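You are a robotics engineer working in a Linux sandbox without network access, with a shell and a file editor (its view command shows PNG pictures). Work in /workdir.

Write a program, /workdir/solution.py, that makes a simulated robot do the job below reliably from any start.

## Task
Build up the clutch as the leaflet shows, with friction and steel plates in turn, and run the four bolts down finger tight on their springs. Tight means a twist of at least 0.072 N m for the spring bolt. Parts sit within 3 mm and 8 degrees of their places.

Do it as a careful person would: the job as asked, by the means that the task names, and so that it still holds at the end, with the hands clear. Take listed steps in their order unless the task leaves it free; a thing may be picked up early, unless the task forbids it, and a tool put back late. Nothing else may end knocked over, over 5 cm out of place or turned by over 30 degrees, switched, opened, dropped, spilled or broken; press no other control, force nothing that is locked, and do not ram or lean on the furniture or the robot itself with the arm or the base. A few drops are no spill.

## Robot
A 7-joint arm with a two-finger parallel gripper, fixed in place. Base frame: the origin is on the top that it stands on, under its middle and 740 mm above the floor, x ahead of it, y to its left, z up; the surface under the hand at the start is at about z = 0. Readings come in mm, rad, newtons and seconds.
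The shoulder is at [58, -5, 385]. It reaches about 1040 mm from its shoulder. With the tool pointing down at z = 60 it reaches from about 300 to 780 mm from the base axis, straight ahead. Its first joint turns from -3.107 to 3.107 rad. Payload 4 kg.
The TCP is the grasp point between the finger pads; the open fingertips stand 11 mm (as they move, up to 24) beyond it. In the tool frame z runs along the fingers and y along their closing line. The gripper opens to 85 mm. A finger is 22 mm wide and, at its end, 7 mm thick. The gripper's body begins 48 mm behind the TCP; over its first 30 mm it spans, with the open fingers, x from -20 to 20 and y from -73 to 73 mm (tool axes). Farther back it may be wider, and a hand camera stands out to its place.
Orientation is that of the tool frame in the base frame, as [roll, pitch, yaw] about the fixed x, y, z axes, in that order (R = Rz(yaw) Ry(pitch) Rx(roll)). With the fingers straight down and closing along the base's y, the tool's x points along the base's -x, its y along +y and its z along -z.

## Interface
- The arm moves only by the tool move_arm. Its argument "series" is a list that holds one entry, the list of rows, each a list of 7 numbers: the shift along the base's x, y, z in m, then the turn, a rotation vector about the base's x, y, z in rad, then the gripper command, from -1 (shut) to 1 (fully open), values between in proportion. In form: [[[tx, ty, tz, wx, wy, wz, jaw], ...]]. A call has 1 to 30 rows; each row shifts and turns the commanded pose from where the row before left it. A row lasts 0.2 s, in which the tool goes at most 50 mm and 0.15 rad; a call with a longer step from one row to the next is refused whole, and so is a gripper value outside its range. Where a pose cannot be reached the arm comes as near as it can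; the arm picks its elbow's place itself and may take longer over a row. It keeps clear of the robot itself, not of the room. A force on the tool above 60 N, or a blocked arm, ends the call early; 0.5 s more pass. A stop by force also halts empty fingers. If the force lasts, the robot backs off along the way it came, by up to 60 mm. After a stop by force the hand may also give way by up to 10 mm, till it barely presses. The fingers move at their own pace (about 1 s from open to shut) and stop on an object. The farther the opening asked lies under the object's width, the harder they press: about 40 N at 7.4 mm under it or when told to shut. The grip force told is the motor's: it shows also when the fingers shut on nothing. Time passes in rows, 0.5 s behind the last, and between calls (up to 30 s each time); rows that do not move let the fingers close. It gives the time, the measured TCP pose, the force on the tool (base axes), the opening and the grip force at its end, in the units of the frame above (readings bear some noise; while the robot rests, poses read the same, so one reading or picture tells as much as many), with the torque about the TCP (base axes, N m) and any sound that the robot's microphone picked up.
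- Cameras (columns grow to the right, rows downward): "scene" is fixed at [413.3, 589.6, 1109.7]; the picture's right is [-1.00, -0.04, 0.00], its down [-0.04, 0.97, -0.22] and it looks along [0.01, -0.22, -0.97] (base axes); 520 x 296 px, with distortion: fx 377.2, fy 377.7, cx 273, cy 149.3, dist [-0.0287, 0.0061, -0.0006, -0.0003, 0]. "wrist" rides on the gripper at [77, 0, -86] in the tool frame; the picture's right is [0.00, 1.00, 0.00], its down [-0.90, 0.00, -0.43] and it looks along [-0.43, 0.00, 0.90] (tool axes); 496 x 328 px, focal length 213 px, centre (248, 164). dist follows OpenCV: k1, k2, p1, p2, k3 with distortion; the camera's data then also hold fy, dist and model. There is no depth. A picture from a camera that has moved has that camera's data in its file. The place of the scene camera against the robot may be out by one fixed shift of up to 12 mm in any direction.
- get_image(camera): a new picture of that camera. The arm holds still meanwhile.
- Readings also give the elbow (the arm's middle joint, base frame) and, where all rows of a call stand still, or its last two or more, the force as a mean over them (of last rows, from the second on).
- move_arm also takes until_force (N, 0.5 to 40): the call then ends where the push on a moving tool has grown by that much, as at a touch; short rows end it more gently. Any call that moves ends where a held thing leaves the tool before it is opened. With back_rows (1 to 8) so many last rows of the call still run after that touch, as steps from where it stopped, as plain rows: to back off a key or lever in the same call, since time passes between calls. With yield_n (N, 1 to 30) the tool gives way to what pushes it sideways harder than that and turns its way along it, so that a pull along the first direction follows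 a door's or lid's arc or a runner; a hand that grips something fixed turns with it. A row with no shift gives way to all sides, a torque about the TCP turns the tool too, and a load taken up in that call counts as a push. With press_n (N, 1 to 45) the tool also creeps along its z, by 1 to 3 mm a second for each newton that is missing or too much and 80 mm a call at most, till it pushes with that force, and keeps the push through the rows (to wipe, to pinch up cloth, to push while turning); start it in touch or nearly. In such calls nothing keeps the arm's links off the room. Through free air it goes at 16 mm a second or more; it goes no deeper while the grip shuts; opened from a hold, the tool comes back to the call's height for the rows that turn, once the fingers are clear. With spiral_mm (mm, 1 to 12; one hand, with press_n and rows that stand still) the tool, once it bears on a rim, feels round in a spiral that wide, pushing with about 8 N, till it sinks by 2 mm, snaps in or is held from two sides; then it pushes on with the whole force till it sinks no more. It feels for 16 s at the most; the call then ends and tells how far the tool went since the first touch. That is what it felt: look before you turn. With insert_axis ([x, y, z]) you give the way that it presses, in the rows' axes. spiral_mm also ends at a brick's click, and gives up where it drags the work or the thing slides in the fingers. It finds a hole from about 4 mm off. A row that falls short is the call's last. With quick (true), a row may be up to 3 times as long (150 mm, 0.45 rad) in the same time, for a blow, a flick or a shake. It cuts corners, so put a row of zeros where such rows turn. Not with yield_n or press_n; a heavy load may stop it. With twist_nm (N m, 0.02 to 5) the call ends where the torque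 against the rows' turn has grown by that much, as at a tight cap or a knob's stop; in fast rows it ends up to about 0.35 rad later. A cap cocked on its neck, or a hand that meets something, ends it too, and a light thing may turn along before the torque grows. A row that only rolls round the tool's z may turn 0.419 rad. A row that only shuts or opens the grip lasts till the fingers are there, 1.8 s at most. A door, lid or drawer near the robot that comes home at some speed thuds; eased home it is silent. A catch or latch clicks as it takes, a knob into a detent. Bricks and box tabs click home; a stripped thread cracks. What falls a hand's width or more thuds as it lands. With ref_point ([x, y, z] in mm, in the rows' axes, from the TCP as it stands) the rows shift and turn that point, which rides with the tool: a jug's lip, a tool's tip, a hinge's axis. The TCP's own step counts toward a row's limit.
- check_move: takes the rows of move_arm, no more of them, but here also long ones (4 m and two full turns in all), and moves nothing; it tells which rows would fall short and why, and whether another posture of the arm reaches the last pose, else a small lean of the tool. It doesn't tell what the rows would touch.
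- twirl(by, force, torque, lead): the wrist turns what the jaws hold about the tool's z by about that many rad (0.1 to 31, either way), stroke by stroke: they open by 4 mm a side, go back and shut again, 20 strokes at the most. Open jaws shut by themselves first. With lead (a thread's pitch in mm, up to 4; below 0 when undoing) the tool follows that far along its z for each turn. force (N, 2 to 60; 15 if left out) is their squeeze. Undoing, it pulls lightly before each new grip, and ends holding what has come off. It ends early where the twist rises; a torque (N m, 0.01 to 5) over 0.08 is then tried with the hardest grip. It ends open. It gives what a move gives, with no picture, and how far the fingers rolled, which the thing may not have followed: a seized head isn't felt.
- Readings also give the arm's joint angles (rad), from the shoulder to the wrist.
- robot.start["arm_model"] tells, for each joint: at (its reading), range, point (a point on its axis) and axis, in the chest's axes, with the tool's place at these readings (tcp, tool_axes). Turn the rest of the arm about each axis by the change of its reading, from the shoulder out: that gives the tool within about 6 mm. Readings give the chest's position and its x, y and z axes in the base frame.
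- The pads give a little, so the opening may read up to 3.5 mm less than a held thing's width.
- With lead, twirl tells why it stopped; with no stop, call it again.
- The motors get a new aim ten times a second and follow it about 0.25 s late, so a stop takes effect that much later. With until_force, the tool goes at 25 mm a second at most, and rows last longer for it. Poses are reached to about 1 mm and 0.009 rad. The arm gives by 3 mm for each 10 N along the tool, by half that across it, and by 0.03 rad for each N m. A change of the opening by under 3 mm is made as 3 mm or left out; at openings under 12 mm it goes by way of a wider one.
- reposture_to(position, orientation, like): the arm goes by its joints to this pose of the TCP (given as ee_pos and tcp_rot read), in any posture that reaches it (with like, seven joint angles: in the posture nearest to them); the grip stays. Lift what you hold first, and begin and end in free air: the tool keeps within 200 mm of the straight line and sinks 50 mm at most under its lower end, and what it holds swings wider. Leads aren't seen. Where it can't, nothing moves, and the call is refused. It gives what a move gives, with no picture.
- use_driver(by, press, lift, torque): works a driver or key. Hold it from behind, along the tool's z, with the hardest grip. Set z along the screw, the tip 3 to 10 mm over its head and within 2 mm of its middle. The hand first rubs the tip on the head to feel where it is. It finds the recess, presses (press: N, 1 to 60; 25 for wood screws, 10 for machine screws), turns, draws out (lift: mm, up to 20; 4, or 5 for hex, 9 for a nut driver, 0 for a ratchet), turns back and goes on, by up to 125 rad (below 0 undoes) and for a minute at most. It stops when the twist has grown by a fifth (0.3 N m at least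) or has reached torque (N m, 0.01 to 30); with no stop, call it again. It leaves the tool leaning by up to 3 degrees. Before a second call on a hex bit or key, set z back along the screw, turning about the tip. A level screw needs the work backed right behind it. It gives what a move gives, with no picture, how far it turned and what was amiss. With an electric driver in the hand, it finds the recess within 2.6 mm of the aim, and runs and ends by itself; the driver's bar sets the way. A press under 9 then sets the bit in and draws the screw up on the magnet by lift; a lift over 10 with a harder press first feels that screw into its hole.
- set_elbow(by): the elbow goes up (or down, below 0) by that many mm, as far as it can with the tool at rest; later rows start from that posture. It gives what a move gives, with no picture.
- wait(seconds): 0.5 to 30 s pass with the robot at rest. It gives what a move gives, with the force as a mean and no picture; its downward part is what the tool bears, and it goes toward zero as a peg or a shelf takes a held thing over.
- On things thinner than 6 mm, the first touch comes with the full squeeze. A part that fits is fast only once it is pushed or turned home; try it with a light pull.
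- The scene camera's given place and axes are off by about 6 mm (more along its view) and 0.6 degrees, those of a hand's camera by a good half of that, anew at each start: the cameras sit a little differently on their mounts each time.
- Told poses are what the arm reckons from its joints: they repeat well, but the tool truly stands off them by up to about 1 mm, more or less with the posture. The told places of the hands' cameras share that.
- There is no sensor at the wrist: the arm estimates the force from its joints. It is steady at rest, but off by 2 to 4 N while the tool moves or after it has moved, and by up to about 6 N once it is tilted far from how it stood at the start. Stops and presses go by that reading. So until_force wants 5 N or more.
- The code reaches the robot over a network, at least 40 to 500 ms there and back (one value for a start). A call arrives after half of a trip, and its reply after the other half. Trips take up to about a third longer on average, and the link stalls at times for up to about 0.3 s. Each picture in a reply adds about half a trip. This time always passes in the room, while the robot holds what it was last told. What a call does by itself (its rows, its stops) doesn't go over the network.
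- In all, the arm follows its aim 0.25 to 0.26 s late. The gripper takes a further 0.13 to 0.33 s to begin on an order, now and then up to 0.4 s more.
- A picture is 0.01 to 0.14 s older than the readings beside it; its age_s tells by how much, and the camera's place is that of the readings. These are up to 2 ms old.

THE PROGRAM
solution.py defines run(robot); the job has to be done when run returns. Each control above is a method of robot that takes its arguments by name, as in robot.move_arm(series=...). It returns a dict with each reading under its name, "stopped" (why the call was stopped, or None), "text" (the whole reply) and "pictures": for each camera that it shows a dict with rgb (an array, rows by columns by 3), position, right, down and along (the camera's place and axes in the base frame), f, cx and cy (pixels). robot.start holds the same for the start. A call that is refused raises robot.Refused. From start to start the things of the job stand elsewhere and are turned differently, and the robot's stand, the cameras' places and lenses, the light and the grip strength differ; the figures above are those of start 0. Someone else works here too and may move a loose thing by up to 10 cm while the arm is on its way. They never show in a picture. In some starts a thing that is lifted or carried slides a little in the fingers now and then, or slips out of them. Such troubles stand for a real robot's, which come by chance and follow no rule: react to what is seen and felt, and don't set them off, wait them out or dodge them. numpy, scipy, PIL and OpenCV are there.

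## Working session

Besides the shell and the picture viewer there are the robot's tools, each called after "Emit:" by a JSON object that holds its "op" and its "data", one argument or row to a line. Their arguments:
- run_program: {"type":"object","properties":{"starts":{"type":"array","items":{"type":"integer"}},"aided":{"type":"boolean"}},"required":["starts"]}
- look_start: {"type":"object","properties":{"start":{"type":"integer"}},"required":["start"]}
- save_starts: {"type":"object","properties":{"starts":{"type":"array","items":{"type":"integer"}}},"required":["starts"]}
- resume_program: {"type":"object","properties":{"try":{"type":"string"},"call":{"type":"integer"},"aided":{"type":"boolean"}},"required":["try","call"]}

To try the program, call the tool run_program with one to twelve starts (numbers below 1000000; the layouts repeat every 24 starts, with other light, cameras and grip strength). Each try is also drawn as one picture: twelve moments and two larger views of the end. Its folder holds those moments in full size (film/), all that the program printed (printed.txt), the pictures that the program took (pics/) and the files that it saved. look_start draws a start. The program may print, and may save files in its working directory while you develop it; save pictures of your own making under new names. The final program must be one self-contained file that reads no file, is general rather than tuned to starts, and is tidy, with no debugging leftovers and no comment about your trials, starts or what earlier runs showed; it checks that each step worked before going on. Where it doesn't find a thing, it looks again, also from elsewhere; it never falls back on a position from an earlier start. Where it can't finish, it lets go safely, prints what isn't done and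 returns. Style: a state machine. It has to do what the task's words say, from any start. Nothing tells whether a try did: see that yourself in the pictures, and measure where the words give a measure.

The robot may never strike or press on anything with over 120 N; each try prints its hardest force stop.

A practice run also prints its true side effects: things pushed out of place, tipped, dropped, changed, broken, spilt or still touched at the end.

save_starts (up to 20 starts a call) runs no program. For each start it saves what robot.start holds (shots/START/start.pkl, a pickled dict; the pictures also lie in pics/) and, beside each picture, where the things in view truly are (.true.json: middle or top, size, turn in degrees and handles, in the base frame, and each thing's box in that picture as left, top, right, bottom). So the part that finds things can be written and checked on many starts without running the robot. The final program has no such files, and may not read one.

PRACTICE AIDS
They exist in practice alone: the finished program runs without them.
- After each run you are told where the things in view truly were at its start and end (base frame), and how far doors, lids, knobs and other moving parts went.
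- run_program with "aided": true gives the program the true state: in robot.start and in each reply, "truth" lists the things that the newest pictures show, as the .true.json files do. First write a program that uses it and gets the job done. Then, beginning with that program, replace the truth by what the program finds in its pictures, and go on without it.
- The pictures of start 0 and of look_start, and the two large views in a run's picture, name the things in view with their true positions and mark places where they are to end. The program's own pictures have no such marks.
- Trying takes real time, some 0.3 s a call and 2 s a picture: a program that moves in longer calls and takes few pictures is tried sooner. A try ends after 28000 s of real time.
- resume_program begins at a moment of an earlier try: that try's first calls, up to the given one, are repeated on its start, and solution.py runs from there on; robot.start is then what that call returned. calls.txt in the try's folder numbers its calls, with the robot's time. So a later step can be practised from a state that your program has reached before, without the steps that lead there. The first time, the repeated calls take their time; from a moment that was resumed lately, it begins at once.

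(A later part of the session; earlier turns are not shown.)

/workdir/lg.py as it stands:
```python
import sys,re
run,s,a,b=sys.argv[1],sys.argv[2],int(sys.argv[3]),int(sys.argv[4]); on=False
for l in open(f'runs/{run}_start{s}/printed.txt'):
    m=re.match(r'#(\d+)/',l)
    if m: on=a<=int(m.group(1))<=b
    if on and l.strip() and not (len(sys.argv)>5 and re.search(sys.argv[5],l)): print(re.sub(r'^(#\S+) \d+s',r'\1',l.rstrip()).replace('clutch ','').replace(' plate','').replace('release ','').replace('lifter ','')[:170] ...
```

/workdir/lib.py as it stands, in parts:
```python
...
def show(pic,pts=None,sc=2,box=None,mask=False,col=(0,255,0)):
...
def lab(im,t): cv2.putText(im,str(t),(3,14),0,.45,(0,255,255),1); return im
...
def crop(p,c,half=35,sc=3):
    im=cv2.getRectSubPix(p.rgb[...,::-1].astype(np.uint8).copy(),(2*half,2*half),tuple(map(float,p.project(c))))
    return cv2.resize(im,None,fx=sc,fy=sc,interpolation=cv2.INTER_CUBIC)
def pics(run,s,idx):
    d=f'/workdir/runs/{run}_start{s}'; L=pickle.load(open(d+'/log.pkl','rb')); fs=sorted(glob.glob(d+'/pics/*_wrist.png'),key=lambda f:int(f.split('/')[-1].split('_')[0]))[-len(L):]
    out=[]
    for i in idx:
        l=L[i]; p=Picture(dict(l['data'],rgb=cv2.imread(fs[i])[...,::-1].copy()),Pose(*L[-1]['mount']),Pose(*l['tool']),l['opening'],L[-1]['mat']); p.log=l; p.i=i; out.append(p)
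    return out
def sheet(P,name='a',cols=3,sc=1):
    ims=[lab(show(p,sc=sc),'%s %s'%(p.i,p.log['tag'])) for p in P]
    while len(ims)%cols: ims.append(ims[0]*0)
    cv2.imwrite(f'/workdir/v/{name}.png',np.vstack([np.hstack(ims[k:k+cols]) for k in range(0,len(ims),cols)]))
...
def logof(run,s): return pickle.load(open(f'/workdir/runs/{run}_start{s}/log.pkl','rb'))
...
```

View /workdir/start0/pics/000_scene.png

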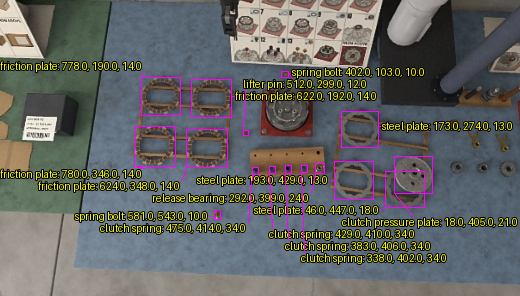

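```bash
cd /workdir && python - <<'E'
exec(open('lib.py').read())
L=logof('023',18); print(len(L)); print([(i,l['tag'][0]) for i,l in enumerate(L)][60:])
sheet(pics('023',18,[63,64,65,67,69,70]))
E
python lg.py 023 18 226 400 | head -60
```

```text
103
[(60, 'inspect'), (61, 'pick'), (62, 'pick'), (63, 'check'), (64, 'check'), (65, 'check'), (66, 'check'), (67, 'inspect'), (68, 'inspect'), (69, 'inspect'), (70, 'inspect'), (71, 'inspect'), (72, 'inspect'), (73, 'pick'), (74, 'pick'), (75, 'search'), (76, 'search'), (77, 'search'), (78, 'search'), (79, 'search'), (80, 'search'), (81, 'search'), (82, 'search'), (83, 'inspect'), (84, 'inspect'), (85, 'inspect'), (86, 'inspect'), (87, 'search'), (88, 'search'), (89, 'search'), (90, 'search'), (91, 'search'), (92, 'search'), (93, 'search'), (94, 'search'), (95, 'check'), (96, 'check'), (97, 'check'), (98, 'check'), (99, 'inspect'), (100, 'inspect'), (101, 'inspect'), (102, 'inspect')]
#226/58 !! put ('friction', 6) tcp [352.0 16.5 74.3] w 0.00
Trouble: the part slipped out of the fingers
#236/60 measure friction 2 0.69 [405.1 -25.9 13.5] 0.00
#236/60 ===== 6 friction [405.1 -25.9 13.5] tilt 0 2
      T friction [405.8 -26.0 14.0] yaw -160 tilt 0
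#236/60 plan basket 0.00 w 11.91 21.91 lean 28.12 [-0.0 0.0 21.2] t 2.69
#239/61 hover friction 0.81 [0.2 0.1 0.1 | 0.1 -0.1 -0.0]
#244/61 grip 10.90 11.91 [-0.1 0.2 0.1 | 0.3 -0.1 0.2]
#247/62 hold friction 31 0.17 0.23 [-0.1 -0.9 1.8 | -1.8 9.3 1.5] 6.60
#250/62 !! put ('friction', 6) tcp [-23.5 -39.2 146.9] w 0.00
Trouble: the part slipped out of the fingers
#257/64 seat friction 0.37 0.08 [-0.3 0.1 -3.3 | 0.7 0.5 -0.1]
#261/66 seat friction 0.41 0.05 [-0.2 -0.1 -3.0 | 0.2 0.9 0.2]
#261/66 check friction False False inspect
      T friction [0.6 -0.1 52.0] yaw 135 tilt 0
      T friction [0.6 -0.1 43.0] yaw -180 tilt 0
      T friction [1.3 -0.8 48.0] yaw 135 tilt 0
#265/68 measure friction 2 0.09 [4.8 -8.0 53.3] 4.03
#267/69 measure friction 3 0.08 [4.6 -7.9 53.7] 5.37
#269/70 measure friction 2 0.08 [8.0 -5.6 55.8] 4.85
#269/70 !! inspect ('friction', 6) tcp [13.1 -13.1 177.0] w 85.00
Trouble: the friction is not where it was thought to be
#274/72 measure pressure 2 0.80 [-410.7 -143.0 14.9] 6.88
#274/72 ===== 6 pressure [-410.7 -143.0 14.9] tilt 7 2
      T pressure [-410.8 -143.1 16.0] yaw -51 tilt 7
#274/72 plan bench 0.00 w 33.20 43.20 lean 6.88 [0.0 0.0 18.0] t 0.28
#277/73 hover pressure 0.79 [-0.0 -0.6 0.7 | 0.3 -0.4 0.7]
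#282/73 grip 32.80 33.20 [0.5 -0.4 0.5 | 0.0 0.2 0.3]
#285/74 hold pressure 1 0.81 0.81 [0.1 0.1 -0.6 | -0.1 0.4 0.1] 32.80
#290/74 down False [0.1 0.4 0.5 | 0.1 -0.0 -0.2] [0.6 -2.5 -0.7]
#300/77 search []
#310/82 search [('fri', [-232, 24, 11])]
#314/84 measure friction 2 0.27 [-227.8 25.1 1.5] 0.00
#316/85 measure friction 3 0.27 [-227.1 25.3 1.5] 0.00
#318/86 measure friction 2 0.27 [-226.6 25.1 1.5] 0.00
#318/86 !! inspect ('friction', 6) tcp [-232.7 25.0 132.6] w 84.60
Trouble: the friction is not where it was thought to be
#325/89 search []
#335/94 search [('fri', [0, 0, 57])]
#339/96 seat friction 0.49 0.08 [-0.7 0.2 -3.7 | 0.5 0.5 0.2]
#344/98 seat friction 0.40 0.05 [-0.6 -0.1 -1.5 | -1.6 1.3 -0.2]
#344/98 check friction False False inspect
      T friction [0.6 -0.1 52.0] yaw 135 tilt 0
      T friction [0.6 -0.1 43.0] yaw -180 tilt 0
      T friction [1.3 -0.8 48.0] yaw 135 tilt 0
#348/100 measure friction 2 0.05 [-7.8 -11.0 54.1] 4.12
#350/101 measure friction 3 0.08 [4.3 -7.9 54.0] 4.98
#352/102 measure friction 2 0.08 [7.5 -5.7 55.7] 4.67
#352/102 !! inspect ('friction', 6) tcp [13.1 -13.1 177.4] w 84.60
Trouble: the friction is not where it was thought to be
!!BUG Traceback (most recent call last):
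  File "solution.py", line 2429, in g
    try: nxt=f(self)
             ~^^^^^^
  File "solution.py", line 2230, in search
    bench.take_stock(eyes.look_about(self.hints.pop(kind) * [1, 1, 0]), [kind])
    ~~~~~~~~~~~~~~~~^^^^^^^^^^^^^^^^^^^^^^^^^^^^^^^^^^^^^^^^^^^^^^^^^^^^^^^^^^^
  File "solution.py", line 1436, in take_stock
    self.parts += self.candidates(kind, pictures)[:self.missing(kind)]
                  ~~~~~~~~~~~~~~~^^^^^^^^^^^^^^^^
```

View /workdir/v/a.png

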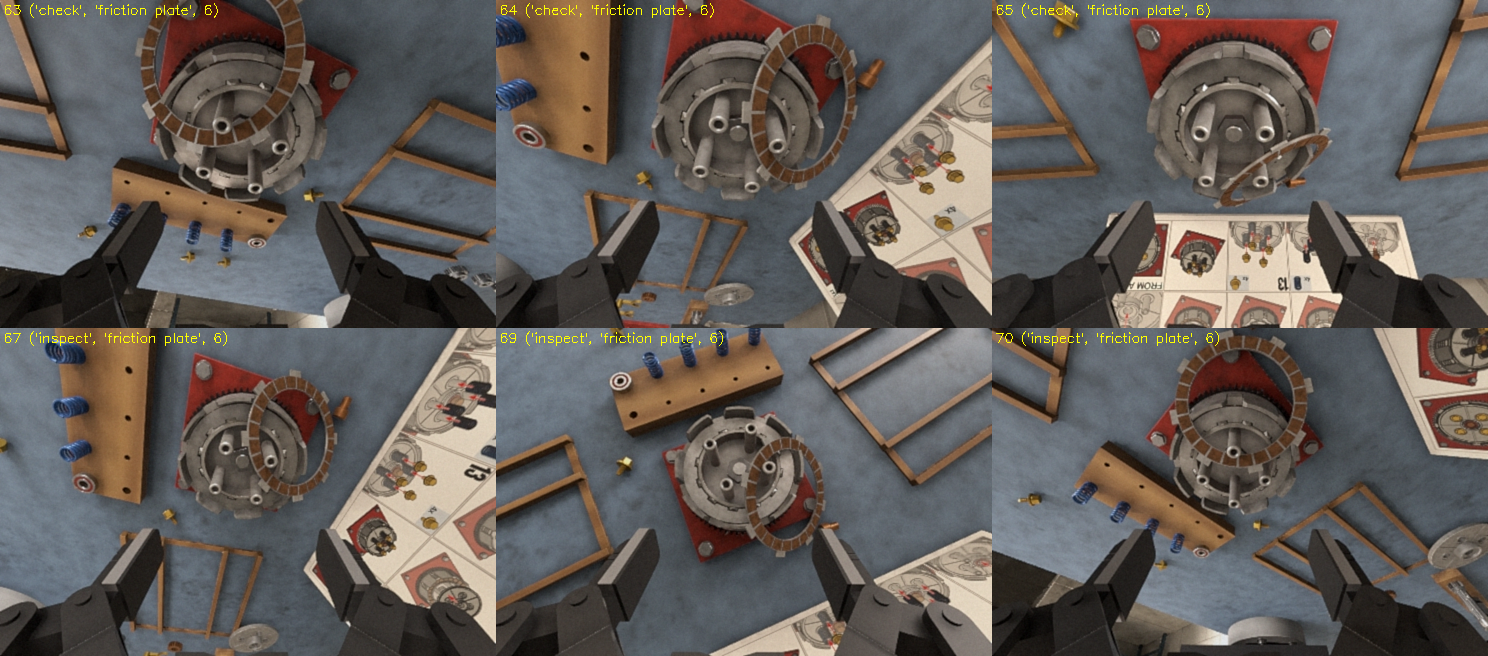

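```bash
cd /workdir && python lg.py 023 3 205 262 'REFUSED'; echo; python lg.py 023 22 955 1150 'REFUSED|twirl|seat|measure' | cut -c1-140; python - <<'E'
exec(open('lib.py').read())
sheet(pics('023',3,[59,60,61])+pics('023',22,[239,241,264]))
E
```

```text
#207/55 seat friction 0.66 0.80 [-0.4 -0.2 -0.0 | 0.0 0.2 0.4]
#207/55 check friction True False choose
#211/57 measure steel 2 0.82 [-341.1 130.7 13.0] 0.00
#211/57 ===== 5 steel [-341.1 130.7 13.0] tilt 0 2
      T steel [-341.7 131.5 13.0] yaw -152 tilt 0
#211/57 plan basket 0.00 w 14.50 24.50 lean 15.00 [-0.0 -0.0 19.6] t 5.26
#214/58 hover steel 0.74 [0.4 -0.4 0.7 | -0.2 -0.2 0.1]
#217/58 grip 14.00 14.50 [-0.8 -0.9 1.0 | 0.2 0.2 -0.3]
#220/59 hold steel 31 0.26 0.37 [5.7 0.1 0.6 | 0.7 8.2 0.2] 12.80
#224/60 hold steel 31 0.24 0.31 [6.2 -0.1 0.2 | -0.2 8.3 0.0] 12.80
#224/60 !! put ('steel', 5) tcp [5.4 48.1 127.8] w 12.80
Trouble: the steel is not seen in the fingers
#227/61 hold steel 31 0.20 0.31 [-4.2 -0.3 -0.3 | 0.8 -15.1 0.4] 12.80
#227/61 !! put ('steel', 5) tcp [5.3 47.9 128.1] w 12.80
Trouble: the steel is not seen in the fingers
#230/62 hold steel 31 0.28 0.29 [6.1 0.5 -0.4 | -0.6 8.6 -1.8] 12.80
#230/62 !! put ('steel', 5) tcp [4.8 48.0 127.6] w 12.80
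Trouble: the steel is not seen in the fingers
#236/62 down False [0.0 0.4 0.7 | -0.1 0.2 -0.1] [0.5 -1.0 3.6]
#243/64 measure steel 2 0.90 [-202.8 -43.5 13.0] 0.00
#243/64 ===== 5 steel [-202.8 -43.5 13.0] tilt 0 2
      T steel [-202.5 -43.0 13.0] yaw -95 tilt 0
#243/64 plan basket 0.00 w 14.50 24.50 lean 0.00 [0.0 0.0 16.6] t 0.36
#246/65 hover steel 0.86 [0.4 0.3 0.4 | -0.1 0.1 -0.1]
#249/65 grip 14.40 14.50 [-0.9 0.6 0.7 | 0.2 -0.2 0.2]
#252/66 hold steel 1 0.74 0.74 [-0.0 -0.4 0.3 | -0.0 -0.0 0.3] 14.40
#256/67 hold steel 1 0.74 0.74 [-0.1 -0.3 -0.4 | -0.1 0.0 -0.4] 14.40
#256/67 drift 0.82 [0.3 -0.2 0.7 | 0.0 0.0 0.1]
#260/67 down False [0.9 -0.4 -0.5 | -0.1 0.2 -0.1] [1.5 -0.1 0.4]

#959/222 ===== 17 bolt [-92.1 127.1 18.5] tilt 0 2
#959/222 plan basket 0.00 w 11.00 21.00 lean 0.00 [0.0 0.0 21.0] t 0.33
#962/223 hover bolt 0.84 [-0.0 0.4 0.0 | 0.0 0.0 0.0]
#966/223 grip 12.10 11.00 [0.5 -0.3 0.2 | -0.1 -0.1 0.0]
#969/224 hold bolt 2 0.80 0.80 [0.5 -0.2 -0.0 | 0.0 0.0 0.0] 12.10
#970/224 !! put ('bolt', 17) tcp [4.5 -9.6 148.9] w 0.00
Trouble: the part slipped out of the fingers
#981/228 check bolt False False inspect
#989/232 !! inspect ('bolt', 17) tcp [19.8 -16.5 172.8] w 85.10
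Trouble: the bolt is not where it was thought to be
#990/232 search []
#1001/237 search [('bol', [-28, 0, 70])]
#1007/240 ===== 17 bolt [-19.9 19.5 89.4] tilt 0 3
      T spring bolt [-19.9 20.1 89.0] yaw 40 tilt 0
#1007/240 plan block 0.00 w 19.00 29.00 lean 0.00 [0.0 0.0 17.0] t 10.58
#1011/241 hover bolt 0.91 [0.0 -0.0 0.0 | 0.0 0.0 0.0]
#1014/241 grip 18.70 19.00 [-0.8 0.1 -0.1 | -0.1 0.1 -0.0]
#1016/241 !! pick ('bolt', 17) tcp [-20.2 19.6 108.6] w 29.20
Trouble: the bolt is caught on something
#1024/244 ===== 17 bolt [-19.7 19.7 89.3] tilt 0 3
      T spring bolt [-19.9 20.1 89.0] yaw 40 tilt 0
#1024/244 plan block 0.00 w 19.00 29.00 lean 0.00 [0.0 0.0 17.0] t 8.49
#1027/245 hover bolt 0.93 [0.1 0.2 0.0 | 0.0 0.0 0.0]
#1030/245 grip 18.70 19.00 [-0.5 -0.2 -0.1 | 0.1 0.3 0.2]
#1032/245 !! pick ('bolt', 17) tcp [-19.6 20.0 108.3] w 29.20
Trouble: the bolt is caught on something
#1040/248 ===== 17 bolt [-19.7 19.4 89.7] tilt 0 3
      T spring bolt [-19.9 20.1 89.0] yaw 40 tilt 0
#1040/248 plan block 0.00 w 19.00 29.00 lean 0.00 [0.0 0.0 17.0] t 8.88
#1043/249 hover bolt 0.91 [-0.2 -0.4 0.0 | 0.0 0.0 0.0]
#1046/249 grip 18.70 19.00 [-0.2 0.6 -0.1 | -0.0 -0.2 -0.2]
#1048/249 !! pick ('bolt', 17) tcp [-19.3 19.4 108.7] w 29.20
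Trouble: the bolt is caught on something
#1056/252 ===== 17 bolt [-36.2 -0.5 71.7] tilt 61 3
#1056/252 plan bench 61.00 w 19.03 29.03 lean 15.00 [-7.0 -0.0 21.5] t 26.13
#1059/253 hover bolt 0.85 [-0.1 0.1 0.0 | -0.0 -0.0 1.4]
#1064/253 grip 18.00 19.03 [0.1 -0.7 0.3 | -0.1 -0.0 0.3]
#1067/254 hold bolt 2 0.88 0.88 [1.5 -0.7 -0.1 | 0.0 0.0 0.0] 18.00
#1072/254 down False [0.4 -0.2 0.6 | 0.1 -0.3 0.1] [-1.0 -1.6 -0.5]
#1079/256 ===== 17 bolt [-129.0 254.6 8.0] tilt 61 2
#1079/256 plan block 0.00 w 19.00 29.00 lean 45.00 [-4.0 0.0 20.0] t 3.78
#1085/257 hover bolt 0.92 [0.1 0.2 0.0 | 0.0 0.0 0.3]
#1088/257 grip 18.40 19.00 [-0.4 -1.1 -0.1 | 0.0 -0.0 0.2]
#1091/258 hold bolt 2 0.90 0.90 [-1.1 -0.6 0.2 | 0.0 0.0 0.0] 18.40
#1099/259 hold bolt 2 0.82 0.82 [-0.5 0.5 -0.1 | 0.0 0.0 0.0] 18.40
#1099/259 drift 1.00 [-0.0 0.1 0.3 | 0.0 0.0 -0.1]
#1102/259 down False [0.2 -0.0 -0.8 | 0.0 -0.2 0.2] [1.4 -0.3 -1.8]
#1109/261 ===== 17 bolt [-94.3 126.3 18.5] tilt 0 2
      T spring bolt [-93.5 126.1 19.0] yaw -117 tilt 0
#1109/261 plan basket 0.00 w 11.00 21.00 lean 0.00 [0.0 0.0 21.0] t 0.31
#1112/262 hover bolt 0.84 [0.1 0.0 0.0 | 0.0 0.0 0.0]
#1115/262 grip 12.10 11.00 [-0.3 0.3 0.7 | 0.2 0.2 0.2]
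#1118/263 hold bolt 2 0.80 0.80 [0.0 0.3 -0.0 | 0.0 0.0 0.0] 12.10
#1120/264 hold bolt 2 0.84 0.84 [-2.2 -0.1 0.1 | 0.0 0.0 0.0] 12.40
#1120/264 drift 0.90 [0.1 -0.2 0.2 | 0.0 0.0 -0.0]
#1123/264 down True [-0.3 -1.5 7.2 | 0.0 -0.0 -0.1] [-0.9 -0.4 -0.7]
#1124/264 !! put ('bolt', 17) tcp [22.0 -27.7 124.1] w 12.10 stopped in row 2: it sank and bears again, or is held from two sides; the comma
Trouble: the bolt did not go in
#1127/265 hold bolt 2 0.87 0.87 [0.1 -0.2 0.0 | 0.0 0.0 0.0] 12.10
#1127/265 drift 0.85 [0.3 -0.1 -0.0 | 0.0 0.0 -0.0]
#1131/265 down True [1.4 2.1 3.8 | 0.4 -0.2 0.1] [-0.3 2.2 -1.7]
#1132/265 spiral [2.0 4.3 0.1 | -0.4 -0.3 -0.1] [0.2 5.9 4.7]
#1134/265 pull [-1.4 -5.0 4.8 | -0.0 0.8 -34.4] [0.3 -3.2 -1.7]
#1134/265 !! put ('bolt', 17) tcp [19.1 -21.7 128.4] w 12.10
Trouble: the bolt's thread has not caught
#1137/266 hold bolt 2 0.87 0.87 [0.5 1.0 0.0 | 0.0 0.0 0.0] 12.10
#1137/266 drift 0.90 [0.0 -0.5 0.1 | 0.0 0.0 0.0]
#1140/266 down True [1.0 0.2 3.5 | 0.1 -0.2 -0.1] [-3.1 -1.6 -1.3]
#1141/266 spiral [1.8 -0.0 -0.1 | -0.0 -0.8 0.0] [1.0 7.0 5.6]
#1143/266 pull [-3.1 -1.0 1.3 | 0.0 1.7 -34.3] [-2.4 -1.7 0.4] stopped in row 3: the force on the tool changed by as much a
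#1150/268 check bolt True False tighten
```

View /workdir/v/a.png

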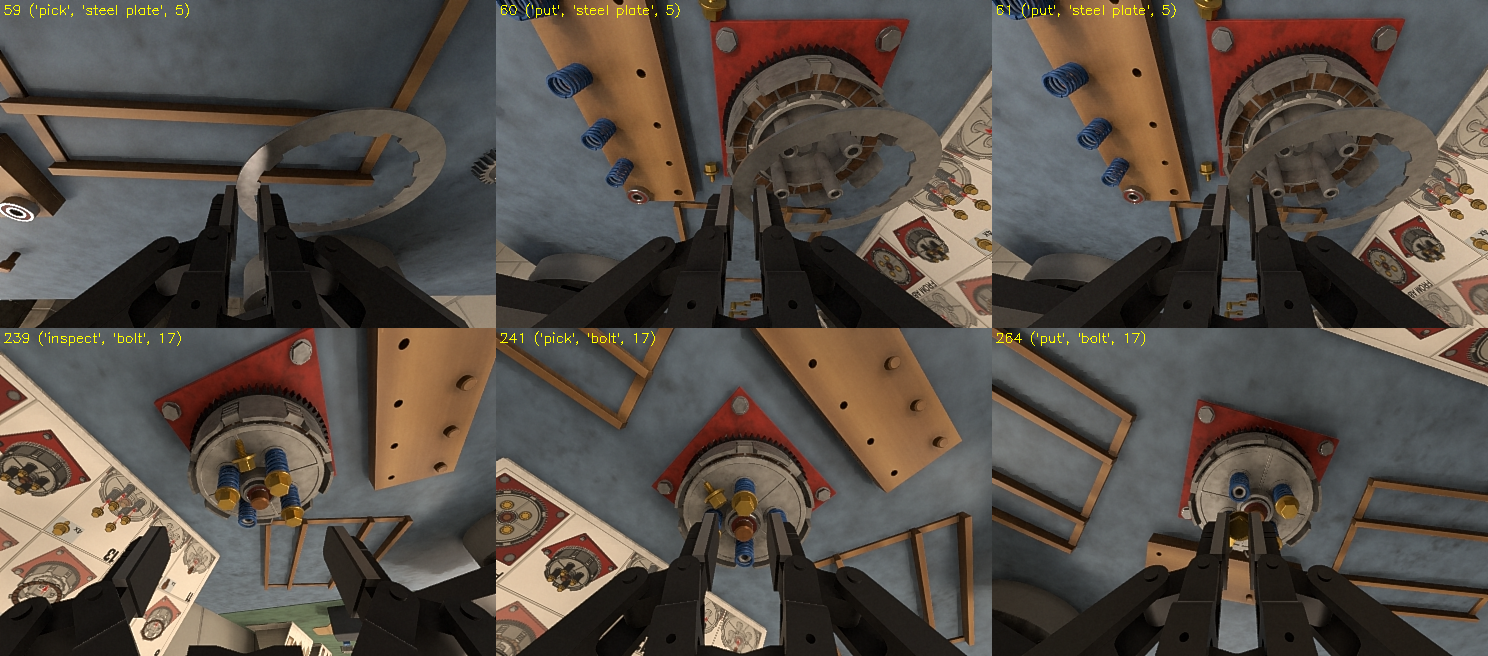

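```bash
cd /workdir && for a in "3 1026 1050" "5 870 900" "15 775 812" "15 1070 1100" "2 465 490" "13 905 937"; do echo "-- $a"; python lg.py 023 $a 'REFUSED|twirl|seat|measure|Trouble' | cut -c1-125; done; python - <<'E'
exec(open('lib.py').read())
P=pics('023',3,[237,238])+pics('023',5,[188,189])+pics('023',15,[180,181,231,232])+pics('023',2,[128,129])+pics('023',13,[207,208])
ims=[lab(crop(p,p.tool((0,0,22)),50,3),p.i) for p in P]
cv2.imwrite('v/a.png',np.vstack([np.hstack(ims[k:k+4]) for k in (0,4,8)]))
E
```

```text
-- 3 1026 1050
#1026/235 grip 13.60 11.00 [1.2 -0.4 -0.1 | -0.1 0.1 -0.1]
#1029/236 hold bolt 2 0.69 0.69 [-0.4 0.1 0.1 | 0.0 0.0 0.0] 13.60
#1031/237 hold bolt 2 0.81 0.81 [-5.3 -0.3 -0.2 | 0.0 0.0 0.0] 13.60
#1031/237 drift 0.84 [-0.1 -0.6 0.3 | 0.0 0.0 -0.0]
#1036/237 down True [2.2 0.3 6.2 | 0.1 -0.1 -0.0] [1.2 -1.4 1.8]
#1037/237 !! put ('bolt', 17) tcp [19.5 -21.3 121.7] w 13.60 stopped in row 2: it sank and bears again, or is held from two s
#1043/239 check bolt True False tighten
#1046/240 hover bolt 0.92 [-0.6 -0.4 0.0 | 0.0 0.0 0.0]
-- 5 870 900
#871/187 hold bolt 2 0.95 0.95 [-0.2 0.2 0.0 | 0.0 0.0 0.0] 18.90
#881/188 hold bolt 2 0.90 0.90 [1.2 -0.4 -0.2 | 0.0 0.0 0.0] 18.90
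#881/188 drift 0.14 [-0.2 0.5 0.0 | 0.0 0.0 0.2]
#885/188 down True [0.5 -0.3 4.3 | 0.0 0.1 -0.1] [1.1 -1.2 0.5]
#886/188 !! put ('bolt', 17) tcp [-106.8 123.8 44.4] w 18.90 stopped in row 2: it sank and bears again, or is held from two s
#889/189 hold bolt 2 0.90 0.90 [-0.4 -0.0 -0.2 | 0.0 0.0 0.0] 18.90
#889/189 drift 0.09 [0.3 -0.2 -0.1 | 0.0 0.0 0.2]
#894/189 down True [0.8 -0.1 4.4 | 0.2 -0.2 -0.0] [0.3 -1.8 1.5]
-- 15 775 812
#775/178 grip 18.50 19.00 [0.1 0.0 -0.3 | -0.1 0.1 0.1]
#778/179 hold bolt 2 0.72 0.78 [-3.4 -0.0 6.1 | -0.0 10.5 0.0] 18.50
#786/180 hold bolt 2 0.80 0.80 [-0.3 0.7 0.1 | 0.0 0.0 0.0] 18.50
#786/180 drift 0.69 [1.2 -0.2 0.4 | 0.0 0.0 0.3]
#790/180 down True [0.4 -0.3 4.1 | 0.1 0.0 -0.3] [1.3 -0.4 1.6]
#791/180 spiral [6.0 -5.3 -4.4 | 0.0 -0.4 -1.1] [4.5 -1.8 5.0]
#791/180 !! put ('bolt', 16) tcp [-107.1 99.9 39.5] w 18.50
#794/181 hold bolt 2 0.64 0.84 [-3.7 -0.5 0.1 | 0.0 40.2 0.0] 18.50
#794/181 !! put ('bolt', 16) tcp [-101.3 107.6 70.8] w 18.50
#795/181 !! put ('bolt', 16) tcp [-102.0 108.3 116.2] w 18.50
#801/181 down False [-0.3 -0.1 0.0 | -0.1 -0.1 0.3] [0.6 -1.3 -0.7]
#808/183 ===== 16 bolt [166.3 307.1 10.1] tilt 110 2
      T spring bolt [166.8 307.1 10.0] yaw -33 tilt 112
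#808/183 plan bench 61.00 w 19.00 29.00 lean 10.00 [0.0 0.0 17.0] t 0.43
#811/184 hover bolt 0.86 [-0.3 -0.7 0.0 | 0.0 -0.0 -1.3]
-- 15 1070 1100
#1073/229 grip 18.90 19.00 [-0.4 0.5 -0.1 | 0.0 0.1 -0.2]
#1076/230 hold bolt 2 0.92 0.92 [0.2 -0.1 0.2 | 0.0 0.0 0.0] 18.90
#1081/231 hold bolt 2 0.89 0.89 [-0.4 -0.4 -0.2 | 0.0 0.0 0.0] 18.90
#1081/231 drift 0.20 [-0.9 0.4 -1.0 | 0.0 0.0 0.2]
#1084/231 down True [-0.3 0.1 4.3 | -0.1 0.0 -0.2] [0.9 -0.2 -0.4]
#1085/231 spiral [1.5 -5.4 -1.9 | 0.4 -0.1 -0.1] [5.2 1.3 8.2]
#1085/231 !! put ('bolt', 17) tcp [-107.0 118.9 44.2] w 18.50
#1088/232 hold bolt 2 0.83 0.83 [4.2 -0.2 0.1 | 0.0 0.0 0.0] 18.50
#1088/232 !! put ('bolt', 17) tcp [-101.8 121.1 72.7] w 18.50
#1089/232 !! put ('bolt', 17) tcp [-101.8 120.8 118.4] w 18.50
#1100/232 down False [-0.1 0.5 0.4 | 0.1 0.5 0.0] [0.7 -0.4 -1.7]
-- 2 465 490
#476/129 hold bolt 2 0.90 0.90 [4.5 -0.6 -4.7 | -0.0 6.5 0.0] 18.90
#476/129 !! put ('bolt', 14) tcp [-100.6 122.5 72.8] w 18.90
#477/129 !! put ('bolt', 14) tcp [-101.2 123.0 118.6] w 18.90
#478/129 !! put ('bolt', 14) tcp [-101.1 122.3 162.7] w 18.90
#486/129 down False [0.2 0.2 -0.3 | -0.0 -0.0 -0.4] [-1.8 -0.2 1.9]
-- 13 905 937
#905/206 grip 18.80 19.00 [-0.5 0.3 0.0 | 0.1 -0.1 -0.2]
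#908/207 hold bolt 2 0.78 0.81 [-2.6 -0.0 4.2 | -0.0 6.8 -0.0] 18.80
#920/208 hold bolt 2 0.03 0.03 [-0.2 -0.0 0.1 | 0.0 0.0 0.0] 18.80
#920/208 !! put ('bolt', 17) tcp [-101.3 110.5 73.1] w 18.80
#921/208 !! put ('bolt', 17) tcp [-101.2 110.7 117.7] w 18.80
#933/209 hold bolt 2 0.02 0.02 [-0.3 0.0 0.5 | 0.0 0.0 0.0] 18.80
#933/209 !! put ('bolt', 17) tcp [-101.2 110.9 73.5] w 18.80
#934/209 !! put ('bolt', 17) tcp [-101.0 111.8 118.7] w 18.80
#936/209 !! put ('bolt', 17) tcp [-95.4 174.0 125.5] w 0.00
```

View /workdir/v/a.png

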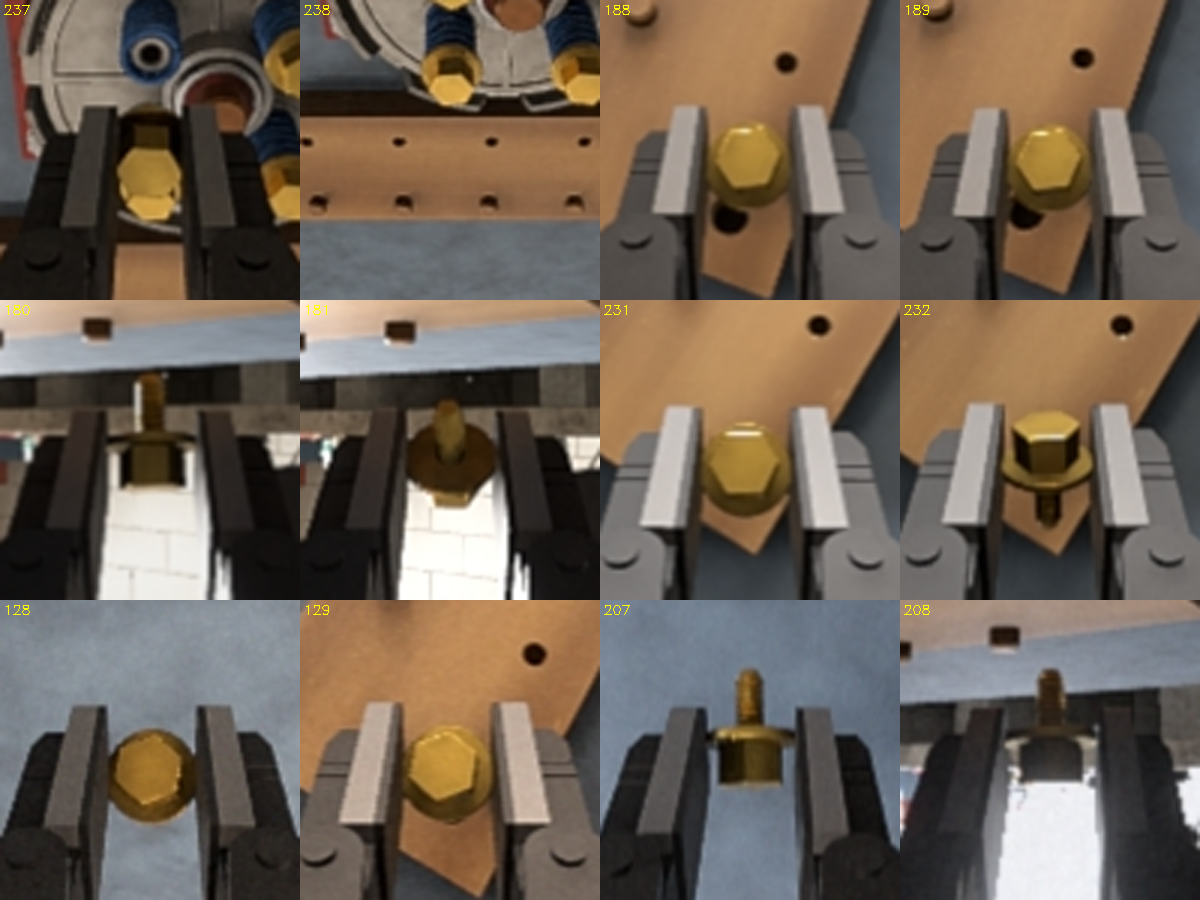

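```bash
cd /workdir && for a in "9 418 500" "9 880 960" ; do echo "-- $a"; python lg.py 023 $a 'REFUSED|twirl|seat|measure|Trouble' | cut -c1-125; done; python - <<'E'
exec(open('lib.py').read())
P=pics('023',9,[121,122,123,124])
ims=[lab(crop(p,p.tool((0,0,22)),50,3),p.i) for p in P]
Q=pics('023',18,[62])+pics('023',9,[217,224])
cv2.imwrite('v/a.png',np.vstack([np.hstack(ims+[np.zeros((300,288,3),np.uint8)]),np.hstack([lab(show(p,sc=1),p.i) for p in Q])]))
E
```

```text
-- 9 418 500
#418/119 ===== 13 spring [87.2 182.0 33.5] tilt 0 2
      T spring [87.7 181.4 34.0] yaw -178 tilt 0
#418/119 plan basket 0.00 w 17.00 27.00 lean 10.00 [-0.0 0.0 17.1] t 1.03
#421/120 hover spring 0.85 [-0.3 0.5 0.0 | 0.0 0.0 0.0]
#425/120 grip 17.20 17.00 [0.3 -0.3 0.2 | -0.1 0.1 0.1]
#428/121 hold spring 2 0.82 0.82 [1.0 0.3 -0.1 | 0.0 0.0 0.0] 17.20
#430/122 hold spring 2 0.22 0.26 [-12.0 -0.7 2.7 | -0.0 -34.1 0.0] 16.80
#430/122 !! put ('spring', 13) tcp [21.1 -22.3 142.4] w 16.80
#433/123 hold spring 2 0.24 0.28 [-11.3 -0.1 2.8 | 0.0 -31.9 0.0] 16.80
#433/123 !! put ('spring', 13) tcp [21.4 -21.8 142.0] w 16.80
#436/124 hold spring 2 0.23 0.27 [-11.7 -0.4 2.9 | 0.0 -33.1 0.0] 16.80
#436/124 !! put ('spring', 13) tcp [21.2 -22.0 142.0] w 16.80
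#441/124 down False [-0.1 0.3 1.3 | -0.2 -0.0 -0.2] [0.8 1.2 0.2]
#448/126 ===== 13 spring [-189.9 281.4 8.5] tilt 90 2
      T spring [-190.4 280.5 9.0] yaw 104 tilt 90
#448/126 plan bench 0.00 w 17.00 27.00 lean 40.00 [7.0 -0.0 17.1] t 0.93
#451/127 hover spring 0.69 [0.4 -0.2 0.0 | -0.0 0.0 1.0]
#454/127 grip 16.80 17.00 [0.4 0.4 -0.5 | -0.0 -0.1 -0.1]
#457/128 hold spring 2 0.62 0.62 [-1.1 0.1 0.0 | 0.0 0.0 0.0] 16.80
#465/128 down False [-0.4 -0.6 0.6 | 0.1 0.2 -0.2] [3.7 1.1 -4.4]
#475/130 ===== 13 spring [-185.1 283.5 13.5] tilt 0 2
      T spring [-184.7 283.3 14.0] yaw 166 tilt 0
#475/130 plan basket 0.00 w 17.00 27.00 lean 0.00 [0.0 0.0 17.1] t 0.69
#478/131 hover spring 0.89 [-0.0 0.1 0.0 | 0.0 0.0 0.0]
#481/131 grip 17.20 17.00 [1.0 0.3 0.1 | 0.2 0.0 0.1]
#484/132 hold spring 2 0.93 0.93 [-0.3 0.2 -0.1 | 0.0 0.0 0.0] 17.20
#486/132 !! put ('spring', 13) tcp [-141.8 152.5 150.4] w 0.00
#493/134 ===== 13 spring [-158.2 148.1 13.5] tilt 0 2
      T spring [-157.6 147.6 14.0] yaw -178 tilt 180
#493/134 plan basket 0.00 w 17.00 27.00 lean 0.00 [0.0 0.0 18.6] t 0.80
#496/135 hover spring 0.89 [0.7 -0.3 0.0 | 0.0 0.0 0.0]
#499/135 grip 17.20 17.00 [-1.0 0.3 -0.1 | 0.2 -0.1 0.0]
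-- 9 880 960
#881/208 hover bolt 0.85 [0.4 -0.0 0.0 | 0.0 0.0 0.0]
#884/208 grip 12.00 11.00 [-0.3 -0.4 0.4 | -0.1 -0.0 -0.2]
#887/209 hold bolt 2 0.80 0.80 [0.0 0.1 -0.0 | 0.0 0.0 0.0] 12.00
#888/209 !! put ('bolt', 17) tcp [-1.3 -3.5 147.8] w 0.00
#899/213 check bolt False False inspect
#907/217 !! inspect ('bolt', 17) tcp [21.3 -17.2 173.1] w 85.30
#908/217 search []
#919/222 search [('bol', [41, -33, 50])]
#928/226 !! inspect ('bolt', 17) tcp [37.4 -24.8 155.8] w 85.30
#936/229 search [('bol', [-127, 79, 4])]
#947/233 !! inspect ('bolt', 17) tcp [-135.2 78.7 81.0] w 85.30
#954/236 search [('bol', [-51, -10, 70])]
#960/239 ===== 17 bolt [-49.1 -9.9 71.7] tilt 61 3
      T spring bolt [-49.1 -9.8 70.0] yaw -142 tilt 62
#960/239 plan block 0.00 w 19.00 29.00 lean 25.00 [0.0 -0.0 21.5] t 5.33
```

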